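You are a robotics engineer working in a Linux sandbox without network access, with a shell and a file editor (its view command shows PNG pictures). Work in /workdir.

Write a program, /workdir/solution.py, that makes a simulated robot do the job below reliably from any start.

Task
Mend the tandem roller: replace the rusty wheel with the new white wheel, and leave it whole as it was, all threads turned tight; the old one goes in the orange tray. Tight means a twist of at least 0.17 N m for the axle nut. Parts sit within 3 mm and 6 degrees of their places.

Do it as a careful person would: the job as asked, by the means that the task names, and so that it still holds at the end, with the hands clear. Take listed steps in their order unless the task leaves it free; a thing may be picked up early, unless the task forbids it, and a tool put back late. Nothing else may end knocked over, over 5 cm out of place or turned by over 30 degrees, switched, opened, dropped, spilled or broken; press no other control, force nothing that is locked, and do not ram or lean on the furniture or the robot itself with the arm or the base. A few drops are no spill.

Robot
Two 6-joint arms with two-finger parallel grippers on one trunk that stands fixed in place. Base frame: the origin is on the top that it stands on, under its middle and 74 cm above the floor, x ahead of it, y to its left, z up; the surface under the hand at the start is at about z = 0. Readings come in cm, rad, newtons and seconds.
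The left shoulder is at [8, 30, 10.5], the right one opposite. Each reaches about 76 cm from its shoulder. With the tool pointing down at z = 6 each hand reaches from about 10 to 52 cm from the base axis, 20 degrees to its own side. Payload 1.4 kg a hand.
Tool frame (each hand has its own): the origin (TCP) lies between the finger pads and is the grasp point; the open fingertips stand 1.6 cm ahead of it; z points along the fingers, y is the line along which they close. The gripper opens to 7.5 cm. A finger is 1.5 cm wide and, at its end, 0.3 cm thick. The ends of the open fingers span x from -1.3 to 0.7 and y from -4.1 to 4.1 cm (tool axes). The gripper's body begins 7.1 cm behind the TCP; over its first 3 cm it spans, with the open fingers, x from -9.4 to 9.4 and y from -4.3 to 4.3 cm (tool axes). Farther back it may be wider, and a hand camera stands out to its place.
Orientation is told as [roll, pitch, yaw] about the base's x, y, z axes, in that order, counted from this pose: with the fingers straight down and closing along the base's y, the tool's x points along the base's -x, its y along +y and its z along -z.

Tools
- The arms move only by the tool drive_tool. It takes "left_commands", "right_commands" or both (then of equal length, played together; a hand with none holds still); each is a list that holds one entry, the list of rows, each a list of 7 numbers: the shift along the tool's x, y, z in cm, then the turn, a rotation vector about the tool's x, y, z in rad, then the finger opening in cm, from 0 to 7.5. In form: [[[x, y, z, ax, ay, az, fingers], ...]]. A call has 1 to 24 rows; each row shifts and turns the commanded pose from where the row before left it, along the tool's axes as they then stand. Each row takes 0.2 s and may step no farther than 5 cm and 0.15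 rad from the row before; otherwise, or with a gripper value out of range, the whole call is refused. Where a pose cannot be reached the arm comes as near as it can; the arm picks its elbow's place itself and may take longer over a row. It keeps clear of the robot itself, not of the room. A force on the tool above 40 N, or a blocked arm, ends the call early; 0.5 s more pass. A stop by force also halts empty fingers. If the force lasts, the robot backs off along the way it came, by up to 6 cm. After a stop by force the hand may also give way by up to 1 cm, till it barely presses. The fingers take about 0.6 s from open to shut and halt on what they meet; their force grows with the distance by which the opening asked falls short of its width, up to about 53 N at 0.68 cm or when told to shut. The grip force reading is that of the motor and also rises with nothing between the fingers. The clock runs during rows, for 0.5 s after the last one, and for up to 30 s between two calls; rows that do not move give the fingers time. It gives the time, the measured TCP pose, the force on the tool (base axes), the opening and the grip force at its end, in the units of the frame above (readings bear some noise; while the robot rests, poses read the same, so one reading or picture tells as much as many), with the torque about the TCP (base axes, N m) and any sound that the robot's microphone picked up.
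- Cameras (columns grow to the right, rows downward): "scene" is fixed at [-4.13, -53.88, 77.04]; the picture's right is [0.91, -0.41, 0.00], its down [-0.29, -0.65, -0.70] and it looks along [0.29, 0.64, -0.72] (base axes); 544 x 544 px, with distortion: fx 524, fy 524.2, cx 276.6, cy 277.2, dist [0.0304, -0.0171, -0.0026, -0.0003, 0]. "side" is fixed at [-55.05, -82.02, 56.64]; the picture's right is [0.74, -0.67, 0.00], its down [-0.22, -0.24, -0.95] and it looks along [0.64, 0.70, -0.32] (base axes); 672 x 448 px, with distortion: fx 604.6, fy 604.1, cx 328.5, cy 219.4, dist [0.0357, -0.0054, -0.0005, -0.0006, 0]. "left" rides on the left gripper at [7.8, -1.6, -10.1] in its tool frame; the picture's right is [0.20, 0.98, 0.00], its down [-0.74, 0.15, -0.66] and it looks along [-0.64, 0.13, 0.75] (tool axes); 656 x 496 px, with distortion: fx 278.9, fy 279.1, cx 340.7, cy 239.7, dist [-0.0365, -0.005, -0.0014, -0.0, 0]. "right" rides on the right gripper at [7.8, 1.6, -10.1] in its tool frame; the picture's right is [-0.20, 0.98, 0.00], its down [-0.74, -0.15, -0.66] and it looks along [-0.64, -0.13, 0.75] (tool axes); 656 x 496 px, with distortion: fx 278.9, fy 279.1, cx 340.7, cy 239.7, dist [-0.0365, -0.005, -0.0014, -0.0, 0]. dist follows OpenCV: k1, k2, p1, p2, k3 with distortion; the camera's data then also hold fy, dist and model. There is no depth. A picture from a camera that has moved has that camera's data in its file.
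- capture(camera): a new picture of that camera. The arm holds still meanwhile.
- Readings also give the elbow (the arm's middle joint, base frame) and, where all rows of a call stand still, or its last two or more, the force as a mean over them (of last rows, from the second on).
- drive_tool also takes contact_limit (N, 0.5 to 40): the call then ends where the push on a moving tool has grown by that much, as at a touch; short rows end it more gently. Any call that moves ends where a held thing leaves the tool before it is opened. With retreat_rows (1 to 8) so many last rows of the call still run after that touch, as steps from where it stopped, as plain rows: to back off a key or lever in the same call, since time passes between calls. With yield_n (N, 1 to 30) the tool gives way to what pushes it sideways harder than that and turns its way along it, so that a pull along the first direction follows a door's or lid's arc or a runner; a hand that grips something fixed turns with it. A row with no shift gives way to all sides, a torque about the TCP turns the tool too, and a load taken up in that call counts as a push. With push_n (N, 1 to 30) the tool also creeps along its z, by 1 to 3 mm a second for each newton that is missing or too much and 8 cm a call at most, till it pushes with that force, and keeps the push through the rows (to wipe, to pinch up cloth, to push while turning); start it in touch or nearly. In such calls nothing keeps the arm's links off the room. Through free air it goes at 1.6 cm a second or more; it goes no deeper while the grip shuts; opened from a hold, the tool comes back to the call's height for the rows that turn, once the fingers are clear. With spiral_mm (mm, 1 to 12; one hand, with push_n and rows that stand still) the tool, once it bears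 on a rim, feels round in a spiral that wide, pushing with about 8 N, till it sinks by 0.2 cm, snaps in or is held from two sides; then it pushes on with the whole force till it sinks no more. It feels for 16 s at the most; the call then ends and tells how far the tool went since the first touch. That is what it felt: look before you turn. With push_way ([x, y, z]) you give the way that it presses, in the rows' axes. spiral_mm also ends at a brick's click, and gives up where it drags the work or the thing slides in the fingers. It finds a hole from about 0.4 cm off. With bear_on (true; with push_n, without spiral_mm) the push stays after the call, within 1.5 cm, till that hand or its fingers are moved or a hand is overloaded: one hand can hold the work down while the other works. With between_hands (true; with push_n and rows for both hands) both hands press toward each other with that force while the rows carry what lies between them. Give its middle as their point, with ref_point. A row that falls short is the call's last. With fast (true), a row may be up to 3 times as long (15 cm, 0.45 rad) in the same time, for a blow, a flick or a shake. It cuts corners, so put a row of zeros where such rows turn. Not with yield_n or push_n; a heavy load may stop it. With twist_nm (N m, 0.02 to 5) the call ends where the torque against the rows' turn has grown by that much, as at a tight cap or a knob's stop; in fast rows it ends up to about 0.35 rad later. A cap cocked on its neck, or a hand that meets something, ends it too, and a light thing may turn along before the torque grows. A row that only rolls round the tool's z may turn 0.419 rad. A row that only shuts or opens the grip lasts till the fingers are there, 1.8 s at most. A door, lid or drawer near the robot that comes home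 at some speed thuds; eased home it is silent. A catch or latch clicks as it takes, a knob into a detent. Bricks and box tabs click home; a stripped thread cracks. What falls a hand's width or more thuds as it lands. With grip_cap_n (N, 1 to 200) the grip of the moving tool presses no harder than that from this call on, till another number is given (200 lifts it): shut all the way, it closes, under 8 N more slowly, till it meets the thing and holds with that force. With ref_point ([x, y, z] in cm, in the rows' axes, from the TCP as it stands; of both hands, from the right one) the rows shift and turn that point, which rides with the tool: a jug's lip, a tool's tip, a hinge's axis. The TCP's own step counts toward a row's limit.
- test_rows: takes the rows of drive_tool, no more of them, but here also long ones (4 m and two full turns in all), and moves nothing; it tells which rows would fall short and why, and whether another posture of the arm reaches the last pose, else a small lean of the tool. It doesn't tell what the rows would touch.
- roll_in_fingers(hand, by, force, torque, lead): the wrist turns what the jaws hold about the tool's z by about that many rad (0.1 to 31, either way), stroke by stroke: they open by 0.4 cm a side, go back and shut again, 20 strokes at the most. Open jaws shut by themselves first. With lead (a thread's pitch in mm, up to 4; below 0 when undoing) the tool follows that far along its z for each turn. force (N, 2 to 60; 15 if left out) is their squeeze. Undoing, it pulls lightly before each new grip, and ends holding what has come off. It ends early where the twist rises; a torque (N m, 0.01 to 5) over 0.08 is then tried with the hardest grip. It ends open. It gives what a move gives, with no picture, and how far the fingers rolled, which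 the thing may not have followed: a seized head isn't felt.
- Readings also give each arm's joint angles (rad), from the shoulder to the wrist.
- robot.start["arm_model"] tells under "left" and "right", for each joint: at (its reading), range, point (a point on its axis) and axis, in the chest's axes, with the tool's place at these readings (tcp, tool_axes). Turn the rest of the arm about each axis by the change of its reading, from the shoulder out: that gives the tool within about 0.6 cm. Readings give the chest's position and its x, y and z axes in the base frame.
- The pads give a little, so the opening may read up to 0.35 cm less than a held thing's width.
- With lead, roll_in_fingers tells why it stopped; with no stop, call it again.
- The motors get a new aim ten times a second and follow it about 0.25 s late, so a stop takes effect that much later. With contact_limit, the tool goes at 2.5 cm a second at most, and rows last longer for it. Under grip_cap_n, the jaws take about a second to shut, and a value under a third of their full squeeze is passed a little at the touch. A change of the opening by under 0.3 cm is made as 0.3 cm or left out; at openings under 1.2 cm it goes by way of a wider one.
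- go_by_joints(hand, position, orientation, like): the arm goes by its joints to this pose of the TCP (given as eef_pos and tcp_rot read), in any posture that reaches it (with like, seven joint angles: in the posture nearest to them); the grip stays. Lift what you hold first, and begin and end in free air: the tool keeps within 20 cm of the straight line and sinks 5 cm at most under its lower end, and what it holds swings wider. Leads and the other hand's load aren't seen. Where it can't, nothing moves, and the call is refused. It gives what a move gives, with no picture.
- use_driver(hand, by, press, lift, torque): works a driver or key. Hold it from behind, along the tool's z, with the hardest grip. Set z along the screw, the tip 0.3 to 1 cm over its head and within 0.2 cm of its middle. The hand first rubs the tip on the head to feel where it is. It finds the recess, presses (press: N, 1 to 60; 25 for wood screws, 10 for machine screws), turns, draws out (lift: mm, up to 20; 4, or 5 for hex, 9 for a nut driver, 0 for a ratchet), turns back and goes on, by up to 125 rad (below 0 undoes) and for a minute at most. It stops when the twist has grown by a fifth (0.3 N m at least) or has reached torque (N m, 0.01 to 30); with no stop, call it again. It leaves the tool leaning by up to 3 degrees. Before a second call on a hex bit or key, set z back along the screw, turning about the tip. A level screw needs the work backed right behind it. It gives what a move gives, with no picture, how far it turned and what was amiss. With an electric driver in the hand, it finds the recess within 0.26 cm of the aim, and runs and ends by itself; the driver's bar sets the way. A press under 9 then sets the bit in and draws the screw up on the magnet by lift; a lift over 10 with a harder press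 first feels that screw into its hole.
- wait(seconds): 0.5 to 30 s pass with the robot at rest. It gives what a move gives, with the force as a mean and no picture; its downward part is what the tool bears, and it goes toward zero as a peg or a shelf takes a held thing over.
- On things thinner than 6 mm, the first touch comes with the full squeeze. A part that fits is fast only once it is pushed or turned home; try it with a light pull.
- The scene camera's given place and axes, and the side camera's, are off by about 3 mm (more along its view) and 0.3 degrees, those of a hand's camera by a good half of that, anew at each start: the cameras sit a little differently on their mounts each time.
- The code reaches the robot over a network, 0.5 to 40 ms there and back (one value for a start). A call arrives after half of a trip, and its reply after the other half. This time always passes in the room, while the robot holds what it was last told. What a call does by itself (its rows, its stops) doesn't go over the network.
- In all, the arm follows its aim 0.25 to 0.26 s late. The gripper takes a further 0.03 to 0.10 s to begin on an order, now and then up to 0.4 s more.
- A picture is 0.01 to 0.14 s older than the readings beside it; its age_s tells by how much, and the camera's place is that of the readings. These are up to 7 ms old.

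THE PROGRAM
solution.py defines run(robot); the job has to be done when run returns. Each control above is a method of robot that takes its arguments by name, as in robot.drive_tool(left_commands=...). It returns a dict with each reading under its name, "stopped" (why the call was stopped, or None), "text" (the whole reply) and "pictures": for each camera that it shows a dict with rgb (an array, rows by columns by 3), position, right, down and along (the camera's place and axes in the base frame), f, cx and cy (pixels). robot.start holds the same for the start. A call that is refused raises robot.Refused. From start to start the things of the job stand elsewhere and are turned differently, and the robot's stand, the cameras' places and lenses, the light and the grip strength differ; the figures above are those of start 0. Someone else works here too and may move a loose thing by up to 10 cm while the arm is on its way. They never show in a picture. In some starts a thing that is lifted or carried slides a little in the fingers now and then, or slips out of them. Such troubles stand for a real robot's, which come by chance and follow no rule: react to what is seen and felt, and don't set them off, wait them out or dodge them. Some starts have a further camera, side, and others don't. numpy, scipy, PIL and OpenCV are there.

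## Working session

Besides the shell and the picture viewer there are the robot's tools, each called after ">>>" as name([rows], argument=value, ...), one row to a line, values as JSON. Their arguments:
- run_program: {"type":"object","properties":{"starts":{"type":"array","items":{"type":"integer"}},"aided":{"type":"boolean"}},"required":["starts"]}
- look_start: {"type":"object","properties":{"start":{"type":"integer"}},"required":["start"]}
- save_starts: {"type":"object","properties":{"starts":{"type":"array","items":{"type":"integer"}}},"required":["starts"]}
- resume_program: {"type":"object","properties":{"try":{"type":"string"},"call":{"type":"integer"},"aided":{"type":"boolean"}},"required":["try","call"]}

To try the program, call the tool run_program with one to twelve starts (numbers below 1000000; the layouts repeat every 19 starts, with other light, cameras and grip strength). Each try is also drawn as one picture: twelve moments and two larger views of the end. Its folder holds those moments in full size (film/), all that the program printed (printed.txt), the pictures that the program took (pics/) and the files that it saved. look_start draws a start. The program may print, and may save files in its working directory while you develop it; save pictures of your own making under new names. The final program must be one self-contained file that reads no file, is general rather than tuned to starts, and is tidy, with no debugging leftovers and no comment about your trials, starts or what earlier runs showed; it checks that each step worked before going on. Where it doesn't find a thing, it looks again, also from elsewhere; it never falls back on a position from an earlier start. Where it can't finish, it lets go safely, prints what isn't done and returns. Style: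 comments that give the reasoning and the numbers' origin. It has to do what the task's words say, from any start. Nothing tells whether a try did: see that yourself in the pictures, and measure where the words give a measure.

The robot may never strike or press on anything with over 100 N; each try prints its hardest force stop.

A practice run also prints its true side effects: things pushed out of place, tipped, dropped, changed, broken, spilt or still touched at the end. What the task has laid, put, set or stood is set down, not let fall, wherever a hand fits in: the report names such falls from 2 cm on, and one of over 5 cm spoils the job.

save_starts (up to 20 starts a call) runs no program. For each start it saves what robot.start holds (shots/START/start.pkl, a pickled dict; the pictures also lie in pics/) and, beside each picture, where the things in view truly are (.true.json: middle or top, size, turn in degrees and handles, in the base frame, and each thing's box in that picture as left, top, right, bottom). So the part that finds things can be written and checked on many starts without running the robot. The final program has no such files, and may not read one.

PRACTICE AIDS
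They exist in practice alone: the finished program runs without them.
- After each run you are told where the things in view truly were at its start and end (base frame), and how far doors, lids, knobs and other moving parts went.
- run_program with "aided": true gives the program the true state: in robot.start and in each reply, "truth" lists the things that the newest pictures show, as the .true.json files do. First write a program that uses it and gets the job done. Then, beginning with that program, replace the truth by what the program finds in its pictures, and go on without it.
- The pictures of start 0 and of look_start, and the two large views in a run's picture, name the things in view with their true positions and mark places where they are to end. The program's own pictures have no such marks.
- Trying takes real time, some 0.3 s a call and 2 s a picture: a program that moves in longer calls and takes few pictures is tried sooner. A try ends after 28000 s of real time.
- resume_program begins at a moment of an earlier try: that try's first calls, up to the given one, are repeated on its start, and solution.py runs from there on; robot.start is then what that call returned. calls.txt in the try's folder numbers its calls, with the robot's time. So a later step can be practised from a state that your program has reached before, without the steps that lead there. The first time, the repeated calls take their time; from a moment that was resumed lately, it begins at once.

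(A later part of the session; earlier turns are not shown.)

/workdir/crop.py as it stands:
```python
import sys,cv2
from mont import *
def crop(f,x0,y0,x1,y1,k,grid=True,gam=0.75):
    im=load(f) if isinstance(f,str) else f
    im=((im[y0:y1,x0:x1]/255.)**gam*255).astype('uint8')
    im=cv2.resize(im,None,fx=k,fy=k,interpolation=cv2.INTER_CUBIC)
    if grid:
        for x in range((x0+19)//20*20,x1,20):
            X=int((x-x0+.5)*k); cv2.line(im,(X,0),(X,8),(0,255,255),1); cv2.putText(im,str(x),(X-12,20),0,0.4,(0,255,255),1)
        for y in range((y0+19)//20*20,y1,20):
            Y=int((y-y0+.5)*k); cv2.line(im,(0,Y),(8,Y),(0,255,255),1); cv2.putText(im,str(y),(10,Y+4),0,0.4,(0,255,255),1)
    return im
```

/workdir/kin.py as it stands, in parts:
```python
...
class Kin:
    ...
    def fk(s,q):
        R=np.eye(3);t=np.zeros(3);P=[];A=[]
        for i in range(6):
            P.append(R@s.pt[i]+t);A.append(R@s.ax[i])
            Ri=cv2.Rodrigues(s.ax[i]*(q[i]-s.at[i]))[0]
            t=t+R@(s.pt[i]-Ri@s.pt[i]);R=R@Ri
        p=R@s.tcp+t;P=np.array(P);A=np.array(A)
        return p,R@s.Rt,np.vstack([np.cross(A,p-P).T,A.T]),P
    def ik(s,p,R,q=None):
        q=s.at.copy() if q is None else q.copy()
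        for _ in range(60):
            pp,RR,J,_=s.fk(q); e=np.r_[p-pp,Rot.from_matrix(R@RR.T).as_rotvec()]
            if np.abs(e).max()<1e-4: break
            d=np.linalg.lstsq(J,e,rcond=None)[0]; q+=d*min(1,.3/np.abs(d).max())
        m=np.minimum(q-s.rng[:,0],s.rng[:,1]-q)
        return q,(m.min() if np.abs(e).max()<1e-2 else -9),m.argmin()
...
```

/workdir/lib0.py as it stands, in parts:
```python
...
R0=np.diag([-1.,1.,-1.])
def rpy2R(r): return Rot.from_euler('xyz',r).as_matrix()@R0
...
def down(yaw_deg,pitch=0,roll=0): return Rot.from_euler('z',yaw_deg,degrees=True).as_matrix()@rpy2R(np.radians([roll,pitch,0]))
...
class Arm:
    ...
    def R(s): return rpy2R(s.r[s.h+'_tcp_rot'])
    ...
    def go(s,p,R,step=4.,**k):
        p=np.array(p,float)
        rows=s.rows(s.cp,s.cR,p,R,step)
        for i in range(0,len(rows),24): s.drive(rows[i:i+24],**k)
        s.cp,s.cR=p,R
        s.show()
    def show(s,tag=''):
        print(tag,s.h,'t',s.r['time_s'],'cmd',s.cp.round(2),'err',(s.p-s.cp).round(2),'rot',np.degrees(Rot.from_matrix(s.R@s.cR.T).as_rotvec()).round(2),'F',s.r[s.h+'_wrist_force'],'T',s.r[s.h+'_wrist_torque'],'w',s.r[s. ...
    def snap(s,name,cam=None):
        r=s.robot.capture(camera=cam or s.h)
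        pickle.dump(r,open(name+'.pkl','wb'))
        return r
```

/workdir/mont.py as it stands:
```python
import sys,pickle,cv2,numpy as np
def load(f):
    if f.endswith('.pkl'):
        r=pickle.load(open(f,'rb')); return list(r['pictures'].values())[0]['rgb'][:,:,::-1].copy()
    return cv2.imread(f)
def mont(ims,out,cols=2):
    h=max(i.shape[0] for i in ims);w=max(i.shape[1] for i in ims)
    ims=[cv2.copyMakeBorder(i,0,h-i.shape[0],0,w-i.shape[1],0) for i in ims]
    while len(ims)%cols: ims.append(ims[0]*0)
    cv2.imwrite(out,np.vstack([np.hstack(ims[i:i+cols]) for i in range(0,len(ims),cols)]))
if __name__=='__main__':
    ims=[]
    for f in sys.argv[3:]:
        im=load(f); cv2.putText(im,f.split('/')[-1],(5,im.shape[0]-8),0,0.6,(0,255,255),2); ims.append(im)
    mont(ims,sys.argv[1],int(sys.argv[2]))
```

View /workdir/tmp/a.png

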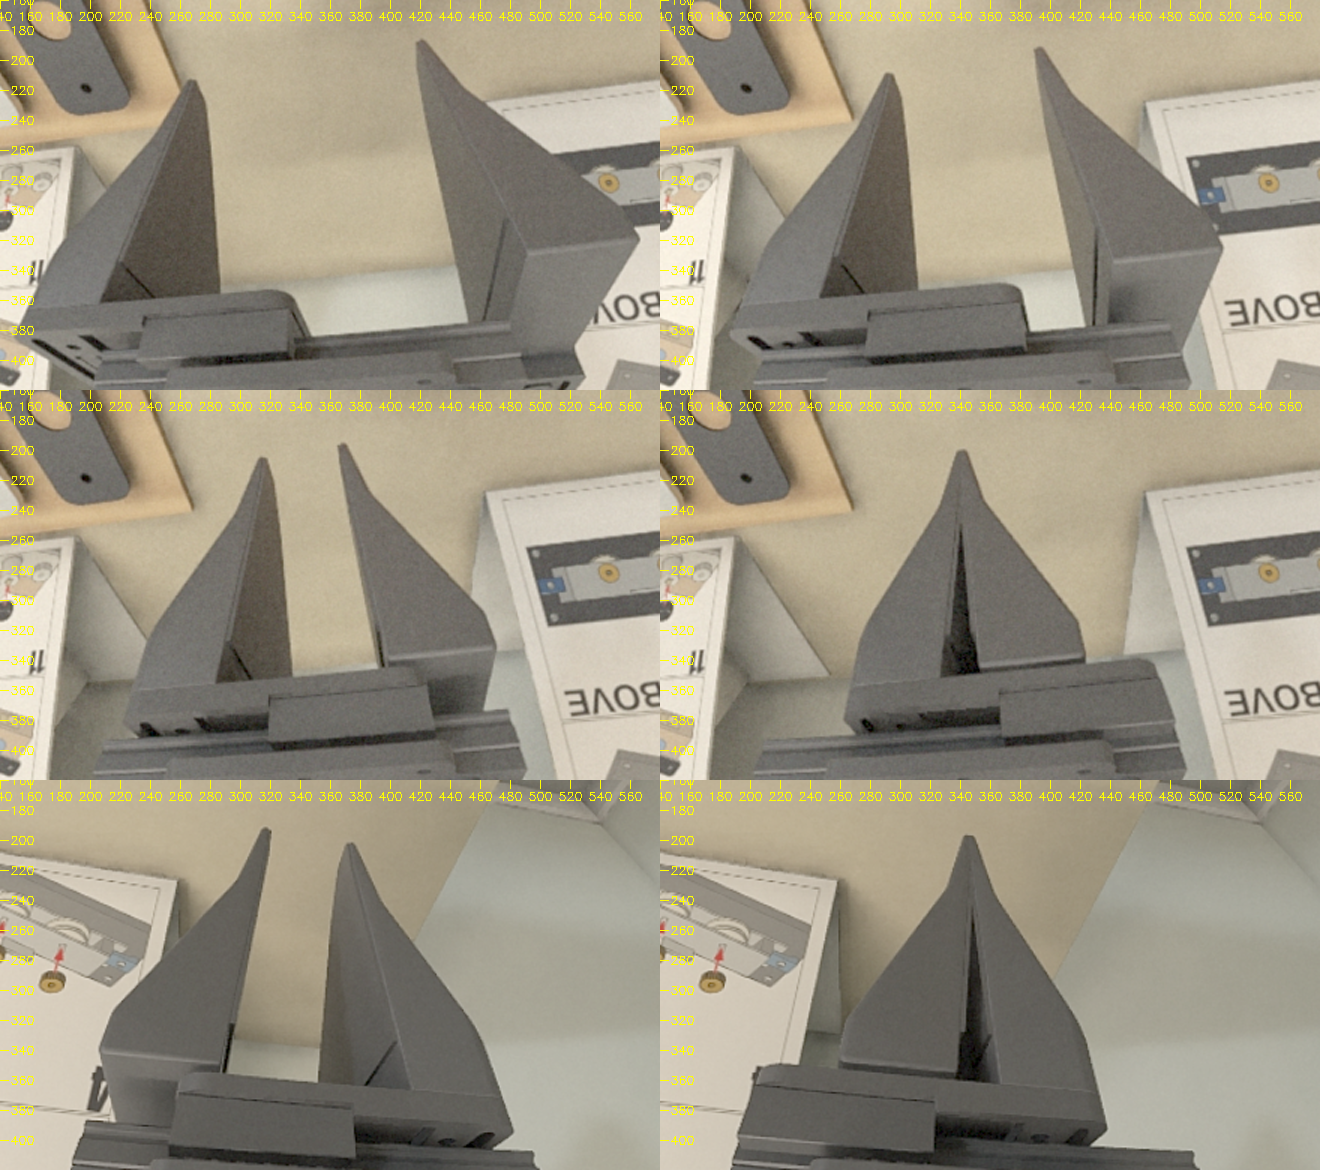

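```bash
cd /workdir; mkdir -p src; cat > src/a_vision.py <<'EOF'
import numpy as np
import cv2
from scipy.spatial.transform import Rotation

X, Y, Z = np.eye(3)


def turn(vector):
    """Rotation matrix of a rotation vector."""
    return cv2.Rodrigues(np.asarray(vector, float))[0]


def turn_vector(matrix):
    return Rotation.from_matrix(matrix).as_rotvec()


def unit(v):
    return v / np.maximum(np.linalg.norm(v, axis=-1, keepdims=True), 1e-12)


class Pose:
    """A rigid frame: position p and axes R (columns)."""

    def __init__(self, p=(0, 0, 0), R=np.eye(3)):
        self.p, self.R = np.array(p, float), np.array(R, float)

    def __mul__(self, other):
        return Pose(self.p + self.R @ other.p, self.R @ other.R)

    def __call__(self, points):
        return np.asarray(points, float) @ self.R.T + self.p

    @property
    def inv(self):
        return Pose(-self.R.T @ self.p, self.R.T)

    def moved(self, shift=(0, 0, 0), spin=(0, 0, 0)):
        """Shifted, and turned about its own origin, both in the outer axes."""
        return Pose(self.p + shift, turn(spin) @ self.R)

    def gap(self, other):
        """The shift and spin that lead from this pose to the other."""
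        return np.r_[other.p - self.p, turn_vector(other.R @ self.R.T)]


class View:
    def __init__(self, picture):
        self.rgb = cv2.GaussianBlur(picture["rgb"].astype(np.float32), (0, 0), 0.6)
        u, _, vt = np.linalg.svd(np.array([picture[k] for k in ("right", "down", "along")]).T)
        self.pose = Pose(picture["position"], u @ vt)
        self.f = np.array([picture["f"], picture.get("fy", picture["f"])])
        self.c = np.array([picture["cx"], picture["cy"]]) - 0.5
        self.dist = np.array(picture.get("dist", np.zeros(5)), float)
        self.free = np.ones(self.rgb.shape[:2], np.uint8)
        self.free[:3] = self.free[-3:] = self.free[:, :3] = self.free[:, -3:] = 0

    def pixels(self, points):
        """Pixels of points given in the camera's frame."""
        depth = np.maximum(points[..., 2], 1e-3)
        x, y = np.clip(points[..., 0] / depth, -2, 2), np.clip(points[..., 1] / depth, -2, 2)
        k1, k2, p1, p2, k3 = self.dist[:5]
        r = x * x + y * y
        s = np.minimum(r, 3.0)
        g = 1 + s * (k1 + s * (k2 + s * k3))
        return self.c + self.f * np.stack([x * g + 2 * p1 * x * y + p2 * (r + 2 * x * x),
                                           y * g + 2 * p2 * x * y + p1 * (r + 2 * y * y)], -1)

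    def project(self, points):
        return self.pixels(self.pose.inv(points))

    def sample(self, image, uv):
        flat = uv.reshape(len(uv), -1, 2).astype(np.float32)
        out = cv2.remap(image, flat, None, cv2.INTER_LINEAR, borderMode=cv2.BORDER_CONSTANT)
        return out.reshape(uv.shape[:-1] + image.shape[2:])

    def sees(self, uv):
        return self.sample(self.free, uv) > 0
EOF
cat > fing0.py <<'EOF'
exec(open('src/a_vision.py').read())
import pickle
from scipy.optimize import least_squares
from lib0 import rpy2R
np.set_printoptions(linewidth=200,suppress=True,precision=3)
for h in ('right','left'):
    M=[]
    for s in range(19):
        st=pickle.load(open(f'shots/{s}/start.pkl','rb')); v=View(st['pictures'][h])
        m=Pose(st[h+'_eef_pos'],rpy2R(st[h+'_tcp_rot'])).inv*v.pose
        M.append(np.r_[m.p,turn_vector(m.R),v.f,v.c,v.dist[:2]])
    print(h,np.mean(M,0),np.std(M,0))
st,T,D=pickle.load(open('runs/004_start0/data.pkl','rb'))
d=D[0];v=View(d['pic']);m=Pose(d['r']['right_eef_pos'],rpy2R(d['r']['right_tcp_rot'])).inv*v.pose
W=np.array([7.5,4.8,2.4,0])
for n,sg,uv in [('tip+',1,[(421,187),(392.5,192),(368.5,196),(343,200)]),('knee+',1,[(450,217),(420,225),(389,230),(357,235)]),('outer+',1,[(566,319),(515,325),(470,331),(422,337)]),('inner+',1,[(490,327),(440,333),(396,338),(352,345)]),('tip-',-1,[(267,213),(292,209),(314,205),(339,200)]),('knee-',-1,[(243,250),(272,246),(297,242),(326,238)]),('back-',-1,[(277,228),(301,223),(321,219)]),('back2-',-1,[(287,355),(311,352),(335,351)]),('front2-',-1,[(207,362),(246,359),(284,356),(326,352)]),('out2-',-1,[(185,322),(214,319),(243,315),(280,312)])]:
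    s=least_squares(lambda p:(v.pixels(m.inv(p+np.outer(W[:len(uv)]/2*sg,Y)))-uv).ravel(),[0,0,0]);print(n,s.x,np.abs(s.fun).max().round(1))
EOF
python3 fing0.py
```

```text
right [  7.761   1.619 -10.162  -0.515  -0.632   1.69  278.9   279.1   340.2   239.2    -0.036  -0.005] [0.059 0.071 0.021 0.001 0.001 0.001 0.    0.    0.    0.    0.    0.   ]
left [  7.769  -1.603 -10.137  -0.6    -0.488   1.304 278.9   279.1   340.2   239.2    -0.036  -0.005] [0.038 0.04  0.018 0.002 0.001 0.001 0.    0.    0.    0.    0.    0.   ]
tip+ [0.278 0.258 1.413] 0.7
knee+ [ 0.33   0.869 -1.36 ] 2.3
outer+ [ 0.379  2.436 -6.179] 1.7
inner+ [ 0.412  0.471 -6.166] 1.8
tip- [0.288 0.007 1.466] 0.9
knee- [ 0.299 -0.548 -1.211] 1.1
back- [-1.09  -0.035  2.029] 0.9
back2- [-5.422 -0.186 -3.257] 0.7
front2- [ 0.343 -0.343 -6.299] 1.0
out2- [ 0.001 -2.217 -4.458] 2.9
```

```bash
cd /workdir; cat lib0.py > solution.py; cat >> solution.py <<'EOF'
def run(robot):
    A=Arm(robot,'right'); L=Arm(robot,'left')
    L.go([20,8,12],down(0))
    A.go([20,-14,12],down(90,-15)); A.snap('a')
    A.go([20,-9,10],down(90,-25)); A.snap('b')
    L.grip=2.4
    L.go([20,8,12],down(-90)); A.snap('c')
    L.go([20,8,12],down(0)); A.snap('d')
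EOF
```

```text
(no output)
```

>>> run_program(starts=[0], aided=true)

```text
start 0: the program ran to its end; ended at 11 s after 9 calls; force stops 0; side effects: none; picture: runs/005_start0/film.png
truly, at the start (base frame, cm): white wheel middle [32.8, 4.6, 2.4], turned -90.0 degrees; white wheel middle [18.0, 23.2, 0.8], turned -49.0 degrees; side plate middle [33.5, 1.0, 4.1], turned -90.0 degrees; axle nut middle [32.8, 4.6, 4.2], turned -90.0 degrees; axle nut middle [32.8, -2.6, 4.2], turned -90.0 degrees; rusty wheel middle [32.8, -2.6, 2.4], turned -90.0 degrees; orange tray top [32.8, -22.5, 0.4], turned -90.0 degrees; orange tray middle [32.8, -22.5, 1.5], turned -90.0 degrees; plate gasket middle [35.8, -43.5, 2.0], turned 0.0 degrees; parts board middle [33.8, -46.5, 0.9], turned -90.0 degrees; plate nut middle [22.0, -40.7, 1.5], turned -90.0 degrees; backplate middle [35.8, -50.7, 2.1], turned 0.0 degrees; plate nut middle [22.0, -46.3, 1.5], turned -90.0 degrees; thumb turn middle [22.0, -52.1, 1.9], turned -90.0 degrees; leaflet middle [59.7, 1.9, 13.3], turned -90.0 degrees; door offcut middle [37.8, -69.0, 3.2], turned -90.0 degrees
truly, at the end (base frame, cm): white wheel middle [32.8, 4.6, 2.4], turned -90.0 degrees; white wheel middle [18.0, 23.2, 0.8], turned -49.0 degrees; side plate middle [33.5, 1.0, 4.1], turned -90.0 degrees; axle nut middle [32.8, 4.6, 4.2], turned -90.0 degrees; axle nut middle [32.8, -2.6, 4.2], turned -90.0 degrees; rusty wheel middle [32.8, -2.6, 2.4], turned -90.0 degrees; orange tray top [32.8, -22.5, 0.4], turned -90.0 degrees; orange tray middle [32.8, -22.5, 1.5], turned -90.0 degrees; plate nut middle [22.0, -40.7, 1.5], turned -90.0 degrees; plate nut middle [22.0, -46.3, 1.5], turned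 -90.0 degrees; plate gasket middle [35.8, -43.5, 2.0], turned 0.0 degrees; leaflet middle [59.7, 1.9, 13.3], turned -90.0 degrees; parts board middle [33.8, -46.5, 0.9], turned -90.0 degrees; thumb turn middle [22.0, -52.1, 1.9], turned -90.0 degrees; backplate middle [35.8, -50.7, 2.1], turned 0.0 degrees
 left t 2.2 cmd [20.  8. 12.] err [-0.1   0.33 -0.17] rot [-0.21  0.98 -1.89] F [1.2, -2.0, 0.3] T [0.02, 0.03, -0.07] w 7.51 0.1 None []
 right t 5.3 cmd [ 20. -14.  12.] err [ 0.02 -0.3   0.03] rot [-0.9   0.12 -1.16] F [2.4, 1.1, 2.1] T [-0.06, -0.02, -0.01] w 7.51 0.0 None []
 right t 6.3 cmd [20. -9. 10.] err [ 0.04 -0.75  0.47] rot [-1.33 -0.63  0.42] F [0.5, 0.7, 0.8] T [-0.1, -0.01, 0.04] w 7.51 0.1 None []
 left t 8.3 cmd [20.  8. 12.] err [-0.23  0.21 -0.03] rot [-0.16  0.38 44.79] F [-1.2, 3.1, -1.7] T [-0.06, 0.02, -0.01] w 2.41 0.1 None []
 left t 11.3 cmd [20.  8. 12.] err [ 0.04 -0.26 -0.03] rot [-0.1   0.27 41.2 ] F [2.2, -3.1, 1.2] T [-0.03, 0.01, -0.04] w 2.41 0.0 None []
```

```bash
cd /workdir; python3 -c "
from crop import *
R='runs/005_start0/'
mont([crop(R+k+'.pkl',200,170,480,400,2,gam=.6) for k in 'bcd'],'tmp/a.png',3)
"
```

```text
(no output)
```

View /workdir/tmp/a.png

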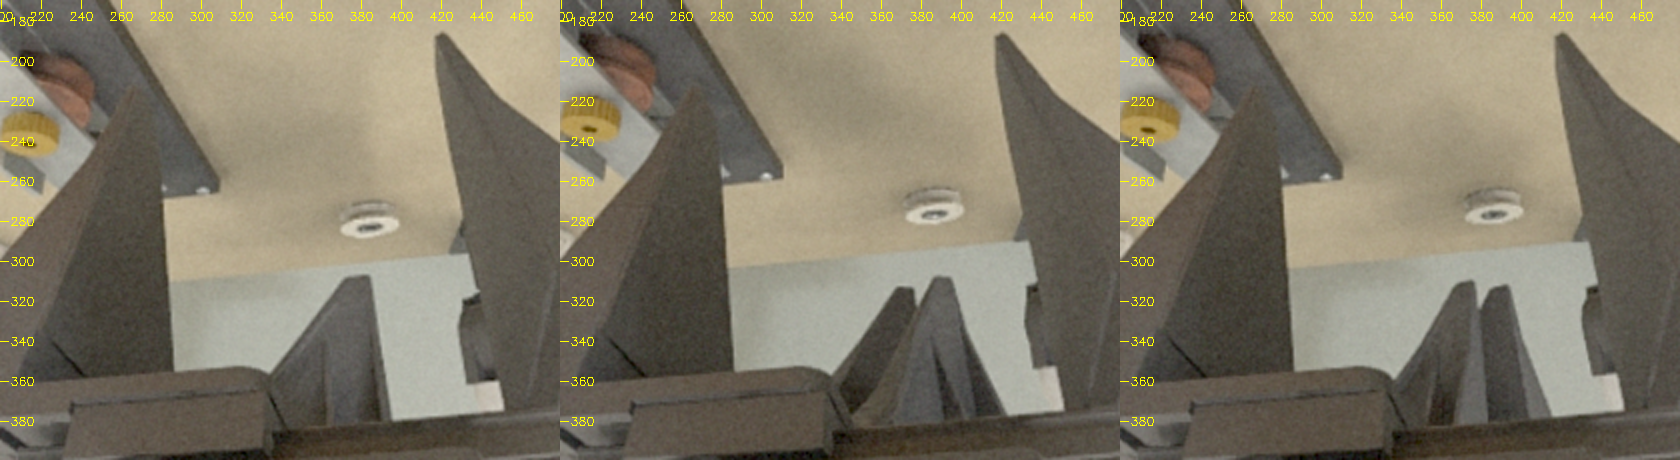

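```bash
cd /workdir; cat >> src/a_vision.py <<'EOF'


LIGHTER = np.ones(3) / 3
BLUER = np.array([-0.5, 0.0, 0.5])


def edges(points, tangents, outwards, change):
    """Edge samples as rows of 12: place, tangent, outward way, expected change of RGB outward."""
    return np.hstack([np.broadcast_to(a, np.shape(points)) for a in (points, tangents, outwards, change)])


def line(a, b, outward, change, step=0.4):
    a, b = np.array(a, float), np.array(b, float)
    n = max(1, round(np.linalg.norm(b - a) / step))
    return edges(a + np.outer((np.arange(n) + 0.5) / n, b - a), unit(b - a), outward, change)


def arc(centre, radius, angles, change):
    out = np.c_[np.cos(angles), np.sin(angles), 0 * angles]
    return edges(np.array(centre) + radius * out, np.cross(Z, out), out, change)


def box_outline(low, high, eye, change, step=0.4, corner=0.2):
    rows = []
    for axis in (0, 1):
        for side, wall in ((-1, low[axis]), (1, high[axis])):
            a, b = np.array(low) + corner, np.array(high) - corner
            a[axis] = b[axis] = wall
            a[2] = b[2] = low[2] if (eye[axis] - wall) * side > 0 else high[2]
            rows.append(line(a, b, side * np.eye(3)[axis], change, step))
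    return np.vstack(rows)


def unhidden(rows, eye, boxes):
    points, keep = rows[:, :3], np.ones(len(rows), bool)
    way = eye - points + 1e-9
    for low, high in boxes:
        a, b = (np.array(low) - points) / way, (np.array(high) - points) / way
        enter, leave = np.minimum(a, b).max(1), np.maximum(a, b).min(1)
        keep &= (enter > leave) | (leave < 0)
    return rows[keep]


def lay(view, rows, pose):
    """Pixels and outward normals of edge samples; pose is the thing's in the camera's frame."""
    uv, ahead, outside = (view.pixels(pose(rows[:, :3] + 0.01 * d)) for d in (0, rows[:, 3:6], rows[:, 6:9]))
    normal = unit(ahead - uv)[:, ::-1] * (1, -1)
    return uv, normal * np.where(((outside - uv) * normal).sum(1) < 0, -1, 1)[:, None]


def seek(view, uv, normal, change, reach):
    steps = np.arange(-reach - 1, reach + 1.1, 0.5)
    along = normal[:, ::-1] * (1, -1)
    grid = (uv[:, None, None] + steps[:, None, None] * normal[:, None, None]
            + np.array([-1.2, 0, 1.2])[:, None] * along[:, None, None])
    profile = (view.sample(view.rgb, grid).mean(2) * change[:, None]).sum(2)
    slope = profile[:, 2:] - profile[:, :-2]
    slope[~view.sees(grid[:, 1:-1, 1])] = 0
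    a, b, c = slope[:, :-2], slope[:, 1:-1], slope[:, 2:]
    steps = steps[2:-2]
    merit = np.where((b >= a) & (b >= c), b, 0) / (1 + (steps / reach) ** 2)
    i, k = np.arange(len(uv)), merit.argmax(1)
    a, b, c = a[i, k], b[i, k], c[i, k]
    offset = steps[k] + 0.25 * (a - c) / np.minimum(a - 2 * b + c, -1e-6)
    return offset, (merit[i, k] > 0) & (b > 2.0)


class Fit:
    def __init__(self, view, outline, place, spread, reaches, start=None):
        spread = np.array(spread, float)
        x = np.zeros(len(spread)) if start is None else np.array(start, float)
        self.count, self.share, normal_matrix = 0, 0.0, np.diag(spread ** -2.0)
        for reach in reaches:
            rows = outline(place(x).inv.p)
            uv, normal = lay(view, rows, place(x))
            seen = view.sees(uv) if len(rows) else np.zeros(0, bool)
            if seen.sum() < 6:
                self.count, self.share = 0, 0.0
                break
            rows, uv, normal = rows[seen], uv[seen], normal[seen]
            offset, found = seek(view, uv, normal, rows[:, 9:], reach)
            goal = uv + offset[:, None] * normal

            def miss(values):
                return ((view.pixels(place(values)(rows[:, :3])) - goal) * normal).sum(1)

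            slope = np.stack([miss(x + 1e-4 * d) - miss(x) for d in np.eye(len(x))], 1) / 1e-4
            for scale in reach * np.array([0.5, 0.3, 0.2, 0.2]):
                r = miss(x)
                weight = found / (1 + (r / scale) ** 2) ** 2 / (2 * scale) ** 2
                normal_matrix = slope.T @ (weight[:, None] * slope) + np.diag(spread ** -2.0)
                x = x - np.linalg.solve(normal_matrix, slope.T @ (weight * r) + x / spread ** 2)
            good = found & (np.abs(miss(x)) < 0.7)
            self.count, self.share = int(good.sum()), float(good.mean())
            self.dbg = (goal, miss(x), found, rows, normal)
        self.x, self.pose, self.cov = x, place(x), np.linalg.inv(normal_matrix)


BASE = ((-4.48, -12.49, 0.0), (5.48, 12.49, 1.17))
CLAMPS = [((-0.2, y - 1.5, 1.65), (1.6, y + 1.5, 1.98)) for y in (-10.71, 10.71)]
BACK_PLATE = ((-1.4, -10.2, 1.4), (2.8, 10.2, 1.49))
TOPSIDE = [((-1.6, -8.7, 1.6), (3.0, 8.7, 3.7)), ((2.3, -1.8, 3.0), (3.0, 1.8, 5.0)),
           ((-2.5, -6.1, 1.6), (2.5, 6.1, 3.3)), ((-1.3, -4.9, 3.6), (1.3, 4.9, 5.0))]


def roller_outline(eye):
    clamps = [(np.array(low) - (0.2, 0.2, 0.5), np.array(high) + (0.2, 0.2, 0.1)) for low, high in CLAMPS]
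    back = box_outline(*BACK_PLATE, eye, -LIGHTER, 0.25)
    steel = np.vstack([box_outline(*BASE, eye, LIGHTER, 0.5), back[np.abs(back[:, 1]) > 8.7]])
    blue = [box_outline(*clamp, eye, -BLUER, 0.3) for clamp in CLAMPS]
    return unhidden(np.vstack([unhidden(steel, eye, clamps)] + blue), eye, TOPSIDE)


def mask_fingers(view, mount, width):
    for side in (-1, 1):
        corners = np.array([(0.5, 0, 1.6), (0.5, 0.35, 1.6), (-0.6, 0, 1.6), (-0.6, 0.35, 1.6), (0.5, 0.8, -1.3),
                            (0.5, 2.5, -6.2), (0.5, 2.5, -8), (0.5, 0.3, -8), (-4.6, 0.2, -6), (-4.6, 2.5, -6)])
        corners = (corners + Y * width / 2) * (1, side, 1)
        hull = cv2.convexHull(view.pixels(mount.inv(corners)).round().astype(np.int32))
        cv2.fillConvexPoly(view.free, hull, 0)
        cv2.polylines(view.free, [hull], True, 0, 7)
    view.free[335:] = 0


def fit_roller(view, guess, wide):
    """guess: camera pose in the roller frame"""
    def place(x):
        return guess.moved(x[:3], x[3:]).inv

    starts = [np.zeros(6)]
    if wide:
        rows = roller_outline(guess.p)
        soft = cv2.GaussianBlur(view.rgb, (0, 0), 2.0)
        shifts = np.stack(np.meshgrid(*[np.arange(-45, 46, 3.0)] * 2), -1).reshape(-1, 2)
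        ranked = []
        for roll in np.radians([-6, -3, 0, 3, 6]):
            uv, normal = lay(view, rows, place(np.r_[0, 0, 0, guess.R[:, 2] * roll]))
            at = uv[:, None] + shifts
            step = view.sample(soft, at + 3 * normal[:, None]) - view.sample(soft, at - 3 * normal[:, None])
            score = (np.clip((step * rows[:, None, 9:]).sum(2), -20, 20) * view.sees(at)).sum(0)
            du, dv = shifts[score.argmax()] / view.f
            ranked.append((score.max(), np.r_[0, 0, 0, guess.R @ (dv, -du, roll)]))
        starts += [x for _, x in sorted(ranked, key=lambda pair: -pair[0])[:3]]
    fits = [Fit(view, roller_outline, place, [1.5] * 3 + [0.08] * 3, (12, 8, 5, 3, 2, 2), x) for x in starts]
    return max(fits, key=lambda fit: fit.count)
EOF
cat > an2.py <<'EOF'
exec(open('src/a_vision.py').read())
import pickle,time,sys
from lib0 import rpy2R
np.set_printoptions(linewidth=200,suppress=True,precision=2)
out={}
for run in ('runs/004_start0','runs/004_start2'):
  st,T,D=pickle.load(open(run+'/data.pkl','rb'));O=Pose([T[0][0],T[0][1]+3.6,0])
  for h in ('right','left'):
    L=[];t0=time.time()
    for d in D:
        if d['h']!=h or 'pic' not in d or 'fing' in d: continue
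        v=View(d['pic']);tool=Pose(d['r'][h+'_eef_pos'],rpy2R(d['r'][h+'_tcp_rot']));m=tool.inv*v.pose
        mask_fingers(v,m,5)
        f=fit_roller(v,O.inv*v.pose,True);cam=O*f.pose.inv
        g=tool.gap(cam*m.inv)
        L.append(dict(q=np.array(d['r'][h+'_joint angles']),tool=tool,cam=cam,m=m,r=d['r'],cp=d['cp'],cR=d['cR']))
        if run[-1]=='0' and h=='right': print(f.count,round(f.share,2),g[:3],np.degrees(g[3:]),'m',m.p,'sd',np.sqrt(np.diag(f.cov))*[1,1,1,57,57,57],L[-1]['q'][-1])
    print(run,h,(time.time()-t0)/len(L));out[run,h]=(st,[{k:((x.p,x.R) if isinstance(x,Pose) else x) for k,x in l.items()} for l in L])
pickle.dump(out,open('tmp/an2.pkl','wb'))
EOF
python3 an2.py
```

```text
125 0.97 [-0.34 -0.64  0.08] [-2.54  0.79  2.5 ] m [  7.7    1.65 -10.14] sd [0.07 0.09 0.04 0.19 0.22 0.09] 0.977
127 0.95 [-0.34 -0.55  0.06] [-2.59  0.8   2.38] m [  7.67   1.61 -10.16] sd [0.07 0.09 0.03 0.19 0.21 0.09] 0.976
119 0.97 [-0.3  -0.52  0.07] [-2.69  0.93  2.37] m [  7.7    1.63 -10.16] sd [0.07 0.11 0.03 0.21 0.23 0.09] 0.988
134 0.97 [ 0.69 -1.12  0.03] [-2.6   0.87  2.15] m [  7.77   1.5  -10.2 ] sd [0.1  0.04 0.04 0.11 0.31 0.06] -0.792
141 0.99 [ 0.68 -1.03  0.07] [-2.36  0.68  2.18] m [  7.78   1.51 -10.16] sd [0.1  0.03 0.03 0.1  0.31 0.06] -0.799
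155 0.99 [ 0.69 -0.98  0.17] [-2.29  0.64  2.23] m [  7.77   1.53 -10.17] sd [0.11 0.04 0.04 0.11 0.33 0.05] -0.777
125 0.92 [ 0.71 -1.14  0.06] [-2.53  0.84  2.19] m [  7.78   1.52 -10.17] sd [0.11 0.04 0.04 0.12 0.35 0.06] -0.878
140 0.96 [ 0.75 -1.06  0.08] [-2.33  0.71  2.19] m [  7.77   1.54 -10.16] sd [0.11 0.04 0.04 0.12 0.34 0.06] -0.89
148 0.99 [ 0.67 -1.08  0.04] [-2.55  0.63  2.3 ] m [  7.75   1.53 -10.16] sd [0.1  0.04 0.04 0.11 0.33 0.06] -0.927
139 0.95 [ 0.15 -0.96  0.1 ] [-2.3   0.26  2.6 ] m [  7.72   1.55 -10.18] sd [0.1  0.07 0.05 0.16 0.31 0.07] -0.072
137 0.93 [ 0.18 -0.98  0.11] [-2.42  0.28  2.6 ] m [  7.71   1.56 -10.16] sd [0.1  0.07 0.05 0.16 0.31 0.07] -0.049
146 0.99 [ 0.23 -1.05  0.11] [-2.24  0.53  2.32] m [  7.7    1.56 -10.2 ] sd [0.1  0.06 0.05 0.15 0.33 0.05] -0.068
160 0.94 [-0.11 -0.85  0.09] [-2.69  0.8   2.57] m [  7.67   1.58 -10.18] sd [0.08 0.06 0.04 0.14 0.24 0.06] 0.25
164 0.95 [ 0.05 -1.02  0.07] [-2.7   0.78  2.27] m [  7.72   1.56 -10.19] sd [0.08 0.06 0.04 0.14 0.24 0.05] 0.251
153 0.94 [-0.02 -0.9   0.11] [-2.83  0.7   2.42] m [  7.71   1.55 -10.16] sd [0.07 0.07 0.04 0.14 0.23 0.06] 0.278
154 0.96 [-0.02 -0.96  0.01] [-2.7   0.88  2.26] m [  7.69   1.61 -10.17] sd [0.06 0.09 0.03 0.17 0.18 0.08] 0.689
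160 0.96 [-0.11 -0.79  0.03] [-2.77  0.56  2.48] m [  7.7    1.59 -10.14] sd [0.06 0.09 0.03 0.17 0.19 0.07] 0.688
157 0.96 [-0.07 -0.95 -0.05] [-2.87  0.86  2.15] m [  7.69   1.58 -10.15] sd [0.06 0.09 0.03 0.17 0.19 0.07] 0.689
152 0.97 [-0.24 -0.63 -0.02] [-2.66  0.84  2.51] m [  7.71   1.62 -10.17] sd [0.06 0.09 0.03 0.19 0.19 0.08] 0.885
150 0.96 [-0.1  -0.76 -0.03] [-2.68  0.87  2.19] m [  7.71   1.6  -10.17] sd [0.06 0.09 0.03 0.18 0.19 0.08] 0.888
151 0.98 [-0.27 -0.54  0.14] [-2.49  0.75  2.42] m [  7.68   1.64 -10.15] sd [0.07 0.1  0.03 0.2  0.21 0.08] 0.864
115 0.99 [ 0.8  -1.08 -0.01] [-2.62  0.76  2.2 ] m [  7.81   1.54 -10.13] sd [0.1  0.04 0.03 0.11 0.34 0.06] -0.902
111 0.96 [ 0.75 -1.   -0.01] [-2.5   0.62  2.31] m [  7.78   1.53 -10.15] sd [0.12 0.04 0.04 0.12 0.37 0.06] -0.935
123 0.99 [ 0.75 -0.86  0.09] [-2.24  0.73  2.36] m [  7.8    1.55 -10.16] sd [0.13 0.05 0.04 0.13 0.38 0.06] -0.953
runs/004_start0 right 0.14460289478302002
runs/004_start0 left 0.13794507582982382
runs/004_start2 right 0.13880468408266702
runs/004_start2 left 0.13951187332471213
```

```bash
cd /workdir; cat > an3.py <<'EOF'
exec(open('src/a_vision.py').read())
import pickle
from kin import Kin
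from scipy.optimize import least_squares
np.set_printoptions(linewidth=200,suppress=True,precision=2)
out=pickle.load(open('tmp/an2.pkl','rb'))
for (run,h),(st,L) in out.items():
    K=Kin(st,h);m0=Pose(np.mean([l['m'][0] for l in L],0),L[0]['m'][1])
    for l in L:
        l['qq']=l['q'][K.idx];l['lag']=K.ik(l['cp'],l['cR'],l['qq'])[0]-l['qq'];l['J']=K.fk(l['qq'])[2]
    def res(x,w=True):
        r=[]
        for l in L:
            dq=x[:6]+x[15:21]*np.clip(l['lag']/.006,-1,1)
            p,R,_,_=K.fk(l['qq']+dq);p0,R0,_,_=K.fk(l['qq'])
            tool=Pose(p,R)*Pose(p0,R0).inv*Pose(*l['tool'])
            true=Pose(x[12:15])*Pose(*l['cam'])*m0.moved(x[6:9],x[9:12]).inv
            g=tool.gap(true);r.append(g*([1,1,1,20,20,20] if w else [1,1,1,57,57,57]))
        return np.array(r)
    for name,sig in (('offsets',[.1]*6+[1e-5]*15),('+mount',[.1]*6+[.3]*3+[.005]*3+[.05]*3+[1e-5]*6),('+backlash',[.1]*6+[.3]*3+[.005]*3+[.05]*3+[.01]*6)):
        s=least_squares(lambda x:np.r_[res(x*sig).ravel()/.05,x],np.zeros(21));x=s.x*sig
        print(run[-1],h,name,'rms',np.sqrt((res(x,False)**2).mean(0)),'dq',np.degrees(x[:6]),'mount',x[6:9],np.degrees(x[9:12]),x[12:15],'bl',np.degrees(x[15:]))
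EOF
python3 an3.py
```

```text
0 right offsets rms [0.27 0.31 0.07 0.23 0.23 0.15] dq [-0.4   1.24 -1.77  2.79  1.29 -2.72] mount [ 0.  0. -0.] [-0.  0. -0.] [-0. -0. -0.] bl [-0. -0.  0. -0. -0.  0.]
0 right +mount rms [0.06 0.09 0.09 0.15 0.14 0.15] dq [-0.48  1.92 -0.14  0.72  1.23 -2.79] mount [ 0.61  0.09 -1.08] [ 0.09 -0.35 -0.02] [-0.16 -0.11 -0.03] bl [-0. -0.  0. -0. -0. -0.]
0 right +backlash rms [0.04 0.05 0.08 0.1  0.12 0.09] dq [-0.47  1.87 -0.43  1.08  1.23 -2.81] mount [ 0.54  0.08 -0.93] [ 0.11 -0.4  -0.02] [-0.14 -0.1  -0.02] bl [-0.22 -0.08 -0.04 -0.09 -0.07 -0.03]
0 left offsets rms [0.14 0.22 0.05 0.15 0.13 0.15] dq [ 0.87 -0.6   1.8  -2.64  0.09 -0.68] mount [-0. -0.  0.] [-0. -0.  0.] [ 0. -0.  0.] bl [-0. -0.  0. -0. -0. -0.]
0 left +mount rms [0.05 0.21 0.05 0.13 0.11 0.15] dq [ 0.66 -0.9   0.04 -0.41  0.03 -0.9 ] mount [-0.24 -0.08  0.98] [-0.12 -0.18 -0.01] [ 0.05 -0.03  0.03] bl [-0. -0.  0. -0. -0. -0.]
0 left +backlash rms [0.04 0.21 0.04 0.09 0.12 0.1 ] dq [ 0.64 -0.77 -0.03 -0.43  0.01 -0.92] mount [-0.22 -0.09  0.94] [-0.17 -0.18 -0.  ] [ 0.06 -0.04  0.03] bl [-0.11 -0.1  -0.08 -0.05 -0.15 -0.08]
2 right offsets rms [0.16 0.21 0.07 0.13 0.19 0.15] dq [ 0.59 -0.47  0.37 -0.08  0.43 -0.54] mount [0. 0. 0.] [-0.  0. -0.] [-0. -0.  0.] bl [-0. -0.  0. -0. -0. -0.]
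2 right +mount rms [0.06 0.06 0.07 0.13 0.15 0.15] dq [ 0.47  0.29  0.41 -0.77  0.45 -0.66] mount [ 0.39  0.06 -0.47] [-0.04 -0.16 -0.01] [-0.01 -0.01 -0.01] bl [-0. -0.  0. -0. -0. -0.]
2 right +backlash rms [0.03 0.02 0.06 0.08 0.1  0.08] dq [ 0.43  0.25  0.14 -0.42  0.45 -0.68] mount [ 0.34  0.07 -0.32] [-0.03 -0.24 -0.01] [ 0.01  0.   -0.  ] bl [-0.21 -0.08 -0.01 -0.06 -0.08 -0.05]
2 left offsets rms [0.08 0.06 0.05 0.09 0.19 0.18] dq [ 0.09 -1.01  1.38 -0.89 -0.3   1.46] mount [ 0.  0. -0.] [-0. -0. -0.] [-0.  0.  0.] bl [-0. -0.  0. -0. -0. -0.]
2 left +mount rms [0.05 0.05 0.06 0.1  0.11 0.18] dq [ 0.24 -0.56  1.04 -0.75 -0.25  1.59] mount [ 0.19  0.07 -0.06] [ 0.03 -0.28 -0.03] [-0.02  0.02 -0.  ] bl [-0. -0.  0. -0. -0. -0.]
2 left +backlash rms [0.02 0.03 0.05 0.07 0.11 0.07] dq [ 0.15 -0.51  1.28 -1.01 -0.29  1.55] mount [ 0.15  0.06 -0.18] [-0.02 -0.29 -0.02] [ 0.    0.01 -0.  ] bl [-0.17 -0.06 -0.01 -0.05 -0.08 -0.07]
```

```bash
cd /workdir; cat > fing1.py <<'EOF'
exec(open('src/a_vision.py').read())
import pickle
from scipy.optimize import least_squares
from lib0 import rpy2R
from crop import crop,mont
np.set_printoptions(linewidth=200,suppress=True,precision=2)
ims=[]
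for h in ('right','left'):
    for s in range(19):
        st=pickle.load(open(f'shots/{s}/start.pkl','rb')); v=View(st['pictures'][h])
        m=Pose(st[h+'_eef_pos'],rpy2R(st[h+'_tcp_rot'])).inv*v.pose
        g=v.rgb.mean(2); tips=[]
        for sg in (-1,1):
            u=v.pixels(m.inv([0.4,sg*3.9,1.6])).round().astype(int)
            w=g[u[1]-15:u[1]+16,u[0]-15:u[0]+16]; w=cv2.resize(w,None,fx=4,fy=4,interpolation=cv2.INTER_CUBIC)
            k=w<(np.percentile(w,90)+np.percentile(w,3))/2
            ys,xs=np.nonzero(k);t=ys<ys.min()+6
            tips.append(np.array([xs[t].mean(),ys.min()])/4-.375+u-15)
        s_=least_squares(lambda p:(v.pixels(m.inv([p+Y*sg*3.88 for sg in(-1,1)]))-tips).ravel(),[0,0,0])
        print(h,s,np.ravel(tips),s_.x,np.abs(s_.fun).max().round(1))
EOF
python3 fing1.py
```

```text
right 0 [252.65 195.62 420.79 185.62] [ 1.15 -0.05  0.95] 10.3
right 1 [262.   196.62 420.3  169.62] [1.16 0.26 1.68] 1.0
right 2 [264.55 209.88 416.43 182.38] [ 0.35 -0.    1.74] 0.4
right 3 [252.72 196.62 418.48 181.88] [ 1.26 -0.01  1.07] 7.7
right 4 [274.46 194.62 421.32 182.38] [0.2  0.25 2.63] 7.1
right 5 [263.73 210.12 416.54 182.38] [ 0.48 -0.13  1.61] 0.3
right 6 [253.56 195.62 417.3  180.38] [ 1.16 -0.21  1.27] 7.2
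right 7 [247.04 203.38 427.42 172.12] [1.78 0.2  0.07] 0.7
right 8 [252.29 196.62 427.46 186.38] [1.47 0.11 0.48] 10.8
right 9 [251.64 196.62 408.85 169.62] [ 1.31 -0.29  1.68] 1.0
right 10 [262.17 194.62 414.65 167.62] [ 1.01 -0.1   2.14] 0.6
right 11 [273.9  197.62 421.81 184.38] [0.29 0.27 2.46] 6.6
right 12 [267.89 196.62 418.48 185.38] [0.39 0.19 2.24] 8.0
right 13 [262.09 209.38 430.34 171.38] [1.28 0.5  0.72] 4.0
right 14 [268.06 213.88 421.96 186.62] [0.23 0.16 1.48] 0.1
right 15 [248.72 202.88 418.63 181.38] [ 1.28 -0.15  0.61] 4.6
right 16 [260.79 211.88 419.63 183.12] [ 0.76 -0.01  1.15] 0.2
right 17 [260.04 196.62 411.62 169.62] [ 1.01 -0.23  2.14] 0.3
right 18 [264.09 210.38 421.39 182.12] [0.62 0.14 1.31] 0.2
left 0 [260.7  181.62 423.25 210.12] [0.95 0.09 0.98] 0.2
left 1 [258.63 180.62 417.63 208.38] [ 0.84 -0.07  1.28] 0.3
left 2 [259.75 182.88 401.77 196.62] [-0.1  -0.32  3.06] 5.9
left 3 [271.3  169.62 418.57 213.62] [0.62 0.24 2.02] 8.8
left 4 [257.46 182.12 413.24 209.38] [ 0.47 -0.2   1.5 ] 0.2
left 5 [272.85 168.62 418.67 209.38] [0.58 0.3  2.24] 7.1
left 6 [273.18 170.88 412.02 195.62] [0.24 0.2  3.34] 0.4
left 7 [261.26 184.12 413.5  210.88] [ 0.38 -0.03  1.67] 0.2
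left 8 [255.31 183.62 416.85 211.62] [ 0.75 -0.23  1.05] 0.1
left 9 [263.15 181.88 416.94 209.12] [ 0.58 -0.01  1.64] 0.0
left 10 [265.85 182.12 419.59 209.12] [0.5  0.14 1.56] 0.2
left 11 [258.54 179.12 413.94 212.38] [ 0.6  -0.25  1.45] 3.0
left 12 [262.34 182.12 429.98 206.88] [1.27 0.19 0.72] 2.6
left 13 [258.14 178.88 416.66 206.88] [ 0.85 -0.08  1.35] 0.3
left 14 [259.36 184.12 416.56 211.62] [ 0.59 -0.03  1.31] 0.0
left 15 [248.12 172.12 421.18 209.12] [ 1.5  -0.34  0.4 ] 2.9
left 16 [247.12 168.62 416.5  211.38] [ 1.39 -0.51  0.56] 6.4
left 17 [258.78 182.38 417.33 210.12] [ 0.66 -0.11  1.25] 0.1
left 18 [262.8  182.38 419.39 210.38] [0.7  0.09 1.36] 0.1
```

```bash
cd /workdir; cat > fing2.py <<'EOF'
exec(open('src/a_vision.py').read())
import pickle
from scipy.optimize import least_squares
from lib0 import rpy2R
from crop import crop,mont
np.set_printoptions(linewidth=200,suppress=True,precision=3)
# x,y of two ends of each line; zt
F=np.array([.6,.3,.6,.72, .6,1.0,.6,2.0, -.55,0.,-3.3,.1, 1.5,.6])
def outline(F,w):
    r=[]
    for s in (-1,1):
        def P(x,y,z): return (x,s*(w/2+y),z)
        def L(a,b,o,n): 
            a,b=np.array(a),np.array(b);return edges(a+np.outer((np.arange(n)+.5)/n,b-a),unit(b-a),o,LIGHTER)
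        r+=[L(P(F[0],F[1],1.2),P(F[2],F[3],-.9),s*Y,10),L(P(F[4],F[5],-1.8),P(F[6],F[7],-4.8),s*Y,12),L(P(F[8],F[9],1.2),P(F[10],F[11],-2.5),-s*Y,14),
            L(P(F[13],.08,F[12]),P(F[13],.2,F[12]),Z,3)]
    return np.vstack(r)
G={}
for s in range(19):
    st=pickle.load(open(f'shots/{s}/start.pkl','rb'))
    for h in ('right','left'):
        v=View(st['pictures'][h]);m=Pose(st[h+'_eef_pos'],rpy2R(st[h+'_tcp_rot'])).inv*v.pose
        G[s,h]=dict(m=m,V=[(v,st[h+'_gripper_width'])],x=np.zeros(3))
M0={h:Pose(np.mean([g['m'].p for (s,k),g in G.items() if k==h],0),Rotation.from_matrix([g['m'].R for (s,k),g in G.items() if k==h]).mean().as_matrix()) for h in ('right','left')}
print({h:(m.p,m.R) for h,m in M0.items()})
for s in (0,2):
    st,T,D=pickle.load(open(f'runs/004_start{s}/data.pkl','rb'))
    for d in D:
        w=d['r'][d['h']+'_gripper_width']
        if 'fing' in d and 4<w<7: G[s,d['h']]['V'].append((View(d['pic']),w))
for it in range(4):
    obs=[]
    for (s,h),g in G.items():
        m=M0[h];g['sh']=[]
        for v,w in g['V']:
            f=Fit(v,lambda e:outline(F,w),lambda x:m.moved(x).inv,[.3]*3,(10,6,4,3,3) if it==0 else (4,3,2),g['x']);g['x']=f.x;g['sh'].append(f.share)
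            rows=outline(F,w);uv,n=lay(v,rows,f.pose);off,ok=seek(v,uv,n,rows[:,9:],5 if it<2 else 2)
            obs.append(((s,h),v,w,uv+off[:,None]*n,n,ok))
    keys=list(G)
    def res(z):
        F_=z[:14];xs=z[14:].reshape(-1,3);O={w:outline(F_,w)[:,:3] for w in set(o[2] for o in obs)}
        r=[((v.pixels(M0[k[1]].moved(xs[keys.index(k)]).inv(O[w]))-q)*n).sum(1)*ok for k,v,w,q,n,ok in obs]
        return np.concatenate(r+[xs.ravel()*.5,xs.mean(0)*100,(F_-F)*.5,[(F_[13]-F_[0])*10]])
    s_=least_squares(res,np.r_[F,np.ravel([G[k]['x'] for k in keys])],loss='soft_l1',f_scale=.3,max_nfev=8)
    F=s_.x[:14]
    for k,x in zip(keys,s_.x[14:].reshape(-1,3)): G[k]['x']=x
    print(F,np.median(np.abs(s_.fun)))
for k in keys: print(k,G[k]['x'].round(2),np.round(G[k]['sh'],2),end=' | ' if k[1]=='right' else '\n')
print(np.std([M0[k[1]].R.T@G[k]['x'] for k in keys],0))
ims=[]
for k in [(0,'right'),(0,'left'),(7,'right')]:
    v,w=G[k]['V'][0];im=crop(v.rgb[:,:,::-1],200,170,500,330,2,False)
    for p in v.pixels(M0[k[1]].moved(G[k]['x']).inv(outline(F,w)[:,:3])): cv2.circle(im,tuple(((p-(200,170)+.5)*2-.5).round().astype(int)),1,(0,255,0),-1)
    ims.append(im)
mont(ims,'tmp/a.png',3)
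EOF
time python3 fing2.py
```

```text
{'right': (array([  7.761,   1.619, -10.162]), array([[-0.203, -0.739, -0.643],
       [ 0.979, -0.153, -0.133],
       [-0.   , -0.656,  0.754]])), 'left': (array([  7.769,  -1.603, -10.137]), array([[ 0.203, -0.739, -0.643],
       [ 0.979,  0.153,  0.134],
       [-0.   , -0.657,  0.754]]))}
[ 0.619  0.304  0.603  0.69   0.593  0.981  0.678  2.09  -0.573 -0.008 -3.366  0.036  1.448  0.512] 0.37271048319085487
[ 0.509  0.326  0.508  0.701  0.536  0.957  0.551  2.194 -0.838 -0.008 -4.118  0.137  1.376  0.519] 0.12866193185948396
[ 0.528  0.338  0.529  0.711  0.555  0.98   0.567  2.222 -0.888 -0.008 -4.198  0.164  1.462  0.528] 0.11437907520386847
[ 0.52   0.342  0.523  0.713  0.55   0.985  0.557  2.232 -0.899 -0.011 -4.218  0.168  1.474  0.521] 0.11213927021177464
(0, 'right') [ 0.29 -0.06 -0.19] [0.92 0.95 1.  ] | (0, 'left') [-0.33 -0.13  0.36] [0.91 0.91 0.96]
(1, 'right') [-0.12  0.11  0.13] [0.94] | (1, 'left') [-0.16  0.04  0.05] [1.]
(2, 'right') [ 0.2   0.08 -0.39] [0.99 1.   1.  ] | (2, 'left') [ 0.11  0.04 -0.2 ] [1.   0.95 0.96]
(3, 'right') [-0.2   0.11  0.22] [0.99] | (3, 'left') [ 0.06 -0.07  0.12] [1.]
(4, 'right') [-0.02 -0.05  0.01] [0.9] | (4, 'left') [ 0.05  0.15 -0.13] [0.97]
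(5, 'right') [ 0.12  0.08 -0.28] [0.95] | (5, 'left') [-0.06 -0.09 -0.09] [0.99]
(6, 'right') [-0.09  0.09 -0.08] [1.] | (6, 'left') [-0.27 -0.12  0.08] [0.94]
(7, 'right') [0.06 0.13 0.07] [0.82] | (7, 'left') [ 0.3   0.01 -0.39] [0.97]
(8, 'right') [ 0.03 -0.26  0.35] [1.] | (8, 'left') [-0.12  0.12  0.29] [0.99]
(9, 'right') [0.28 0.07 0.22] [0.85] | (9, 'left') [ 0.08 -0.09 -0.27] [0.97]
(10, 'right') [-0.14 -0.08 -0.01] [0.9] | (10, 'left') [ 0.03 -0.23 -0.25] [0.95]
(11, 'right') [ 0.12 -0.11 -0.02] [0.92] | (11, 'left') [ 0.12  0.09 -0.01] [0.94]
(12, 'right') [ 0.27  0.03 -0.19] [0.99] | (12, 'left') [-0.2  -0.15  0.23] [0.87]
(13, 'right') [-0.08  0.02  0.01] [0.95] | (13, 'left') [-0.18  0.08 -0.06] [0.94]
(14, 'right') [ 0.31 -0.12 -0.11] [0.96] | (14, 'left') [0.04 0.03 0.04] [1.]
(15, 'right') [-0.04  0.03 -0.08] [0.97] | (15, 'left') [-0.31 -0.05  0.27] [0.97]
(16, 'right') [-0.1   0.05  0.21] [0.99] | (16, 'left') [ 0.09 -0.04 -0.13] [0.9]
(17, 'right') [-0.    0.15  0.14] [0.87] | (17, 'left') [-0.09  0.03  0.09] [1.]
(18, 'right') [-0.04 -0.08  0.04] [0.94] | (18, 'left') [-0.04 -0.11 -0.06] [0.99]
[0.113 0.106 0.225]
real	0m15.910s
user	0m19.717s
sys	0m0.463s
```

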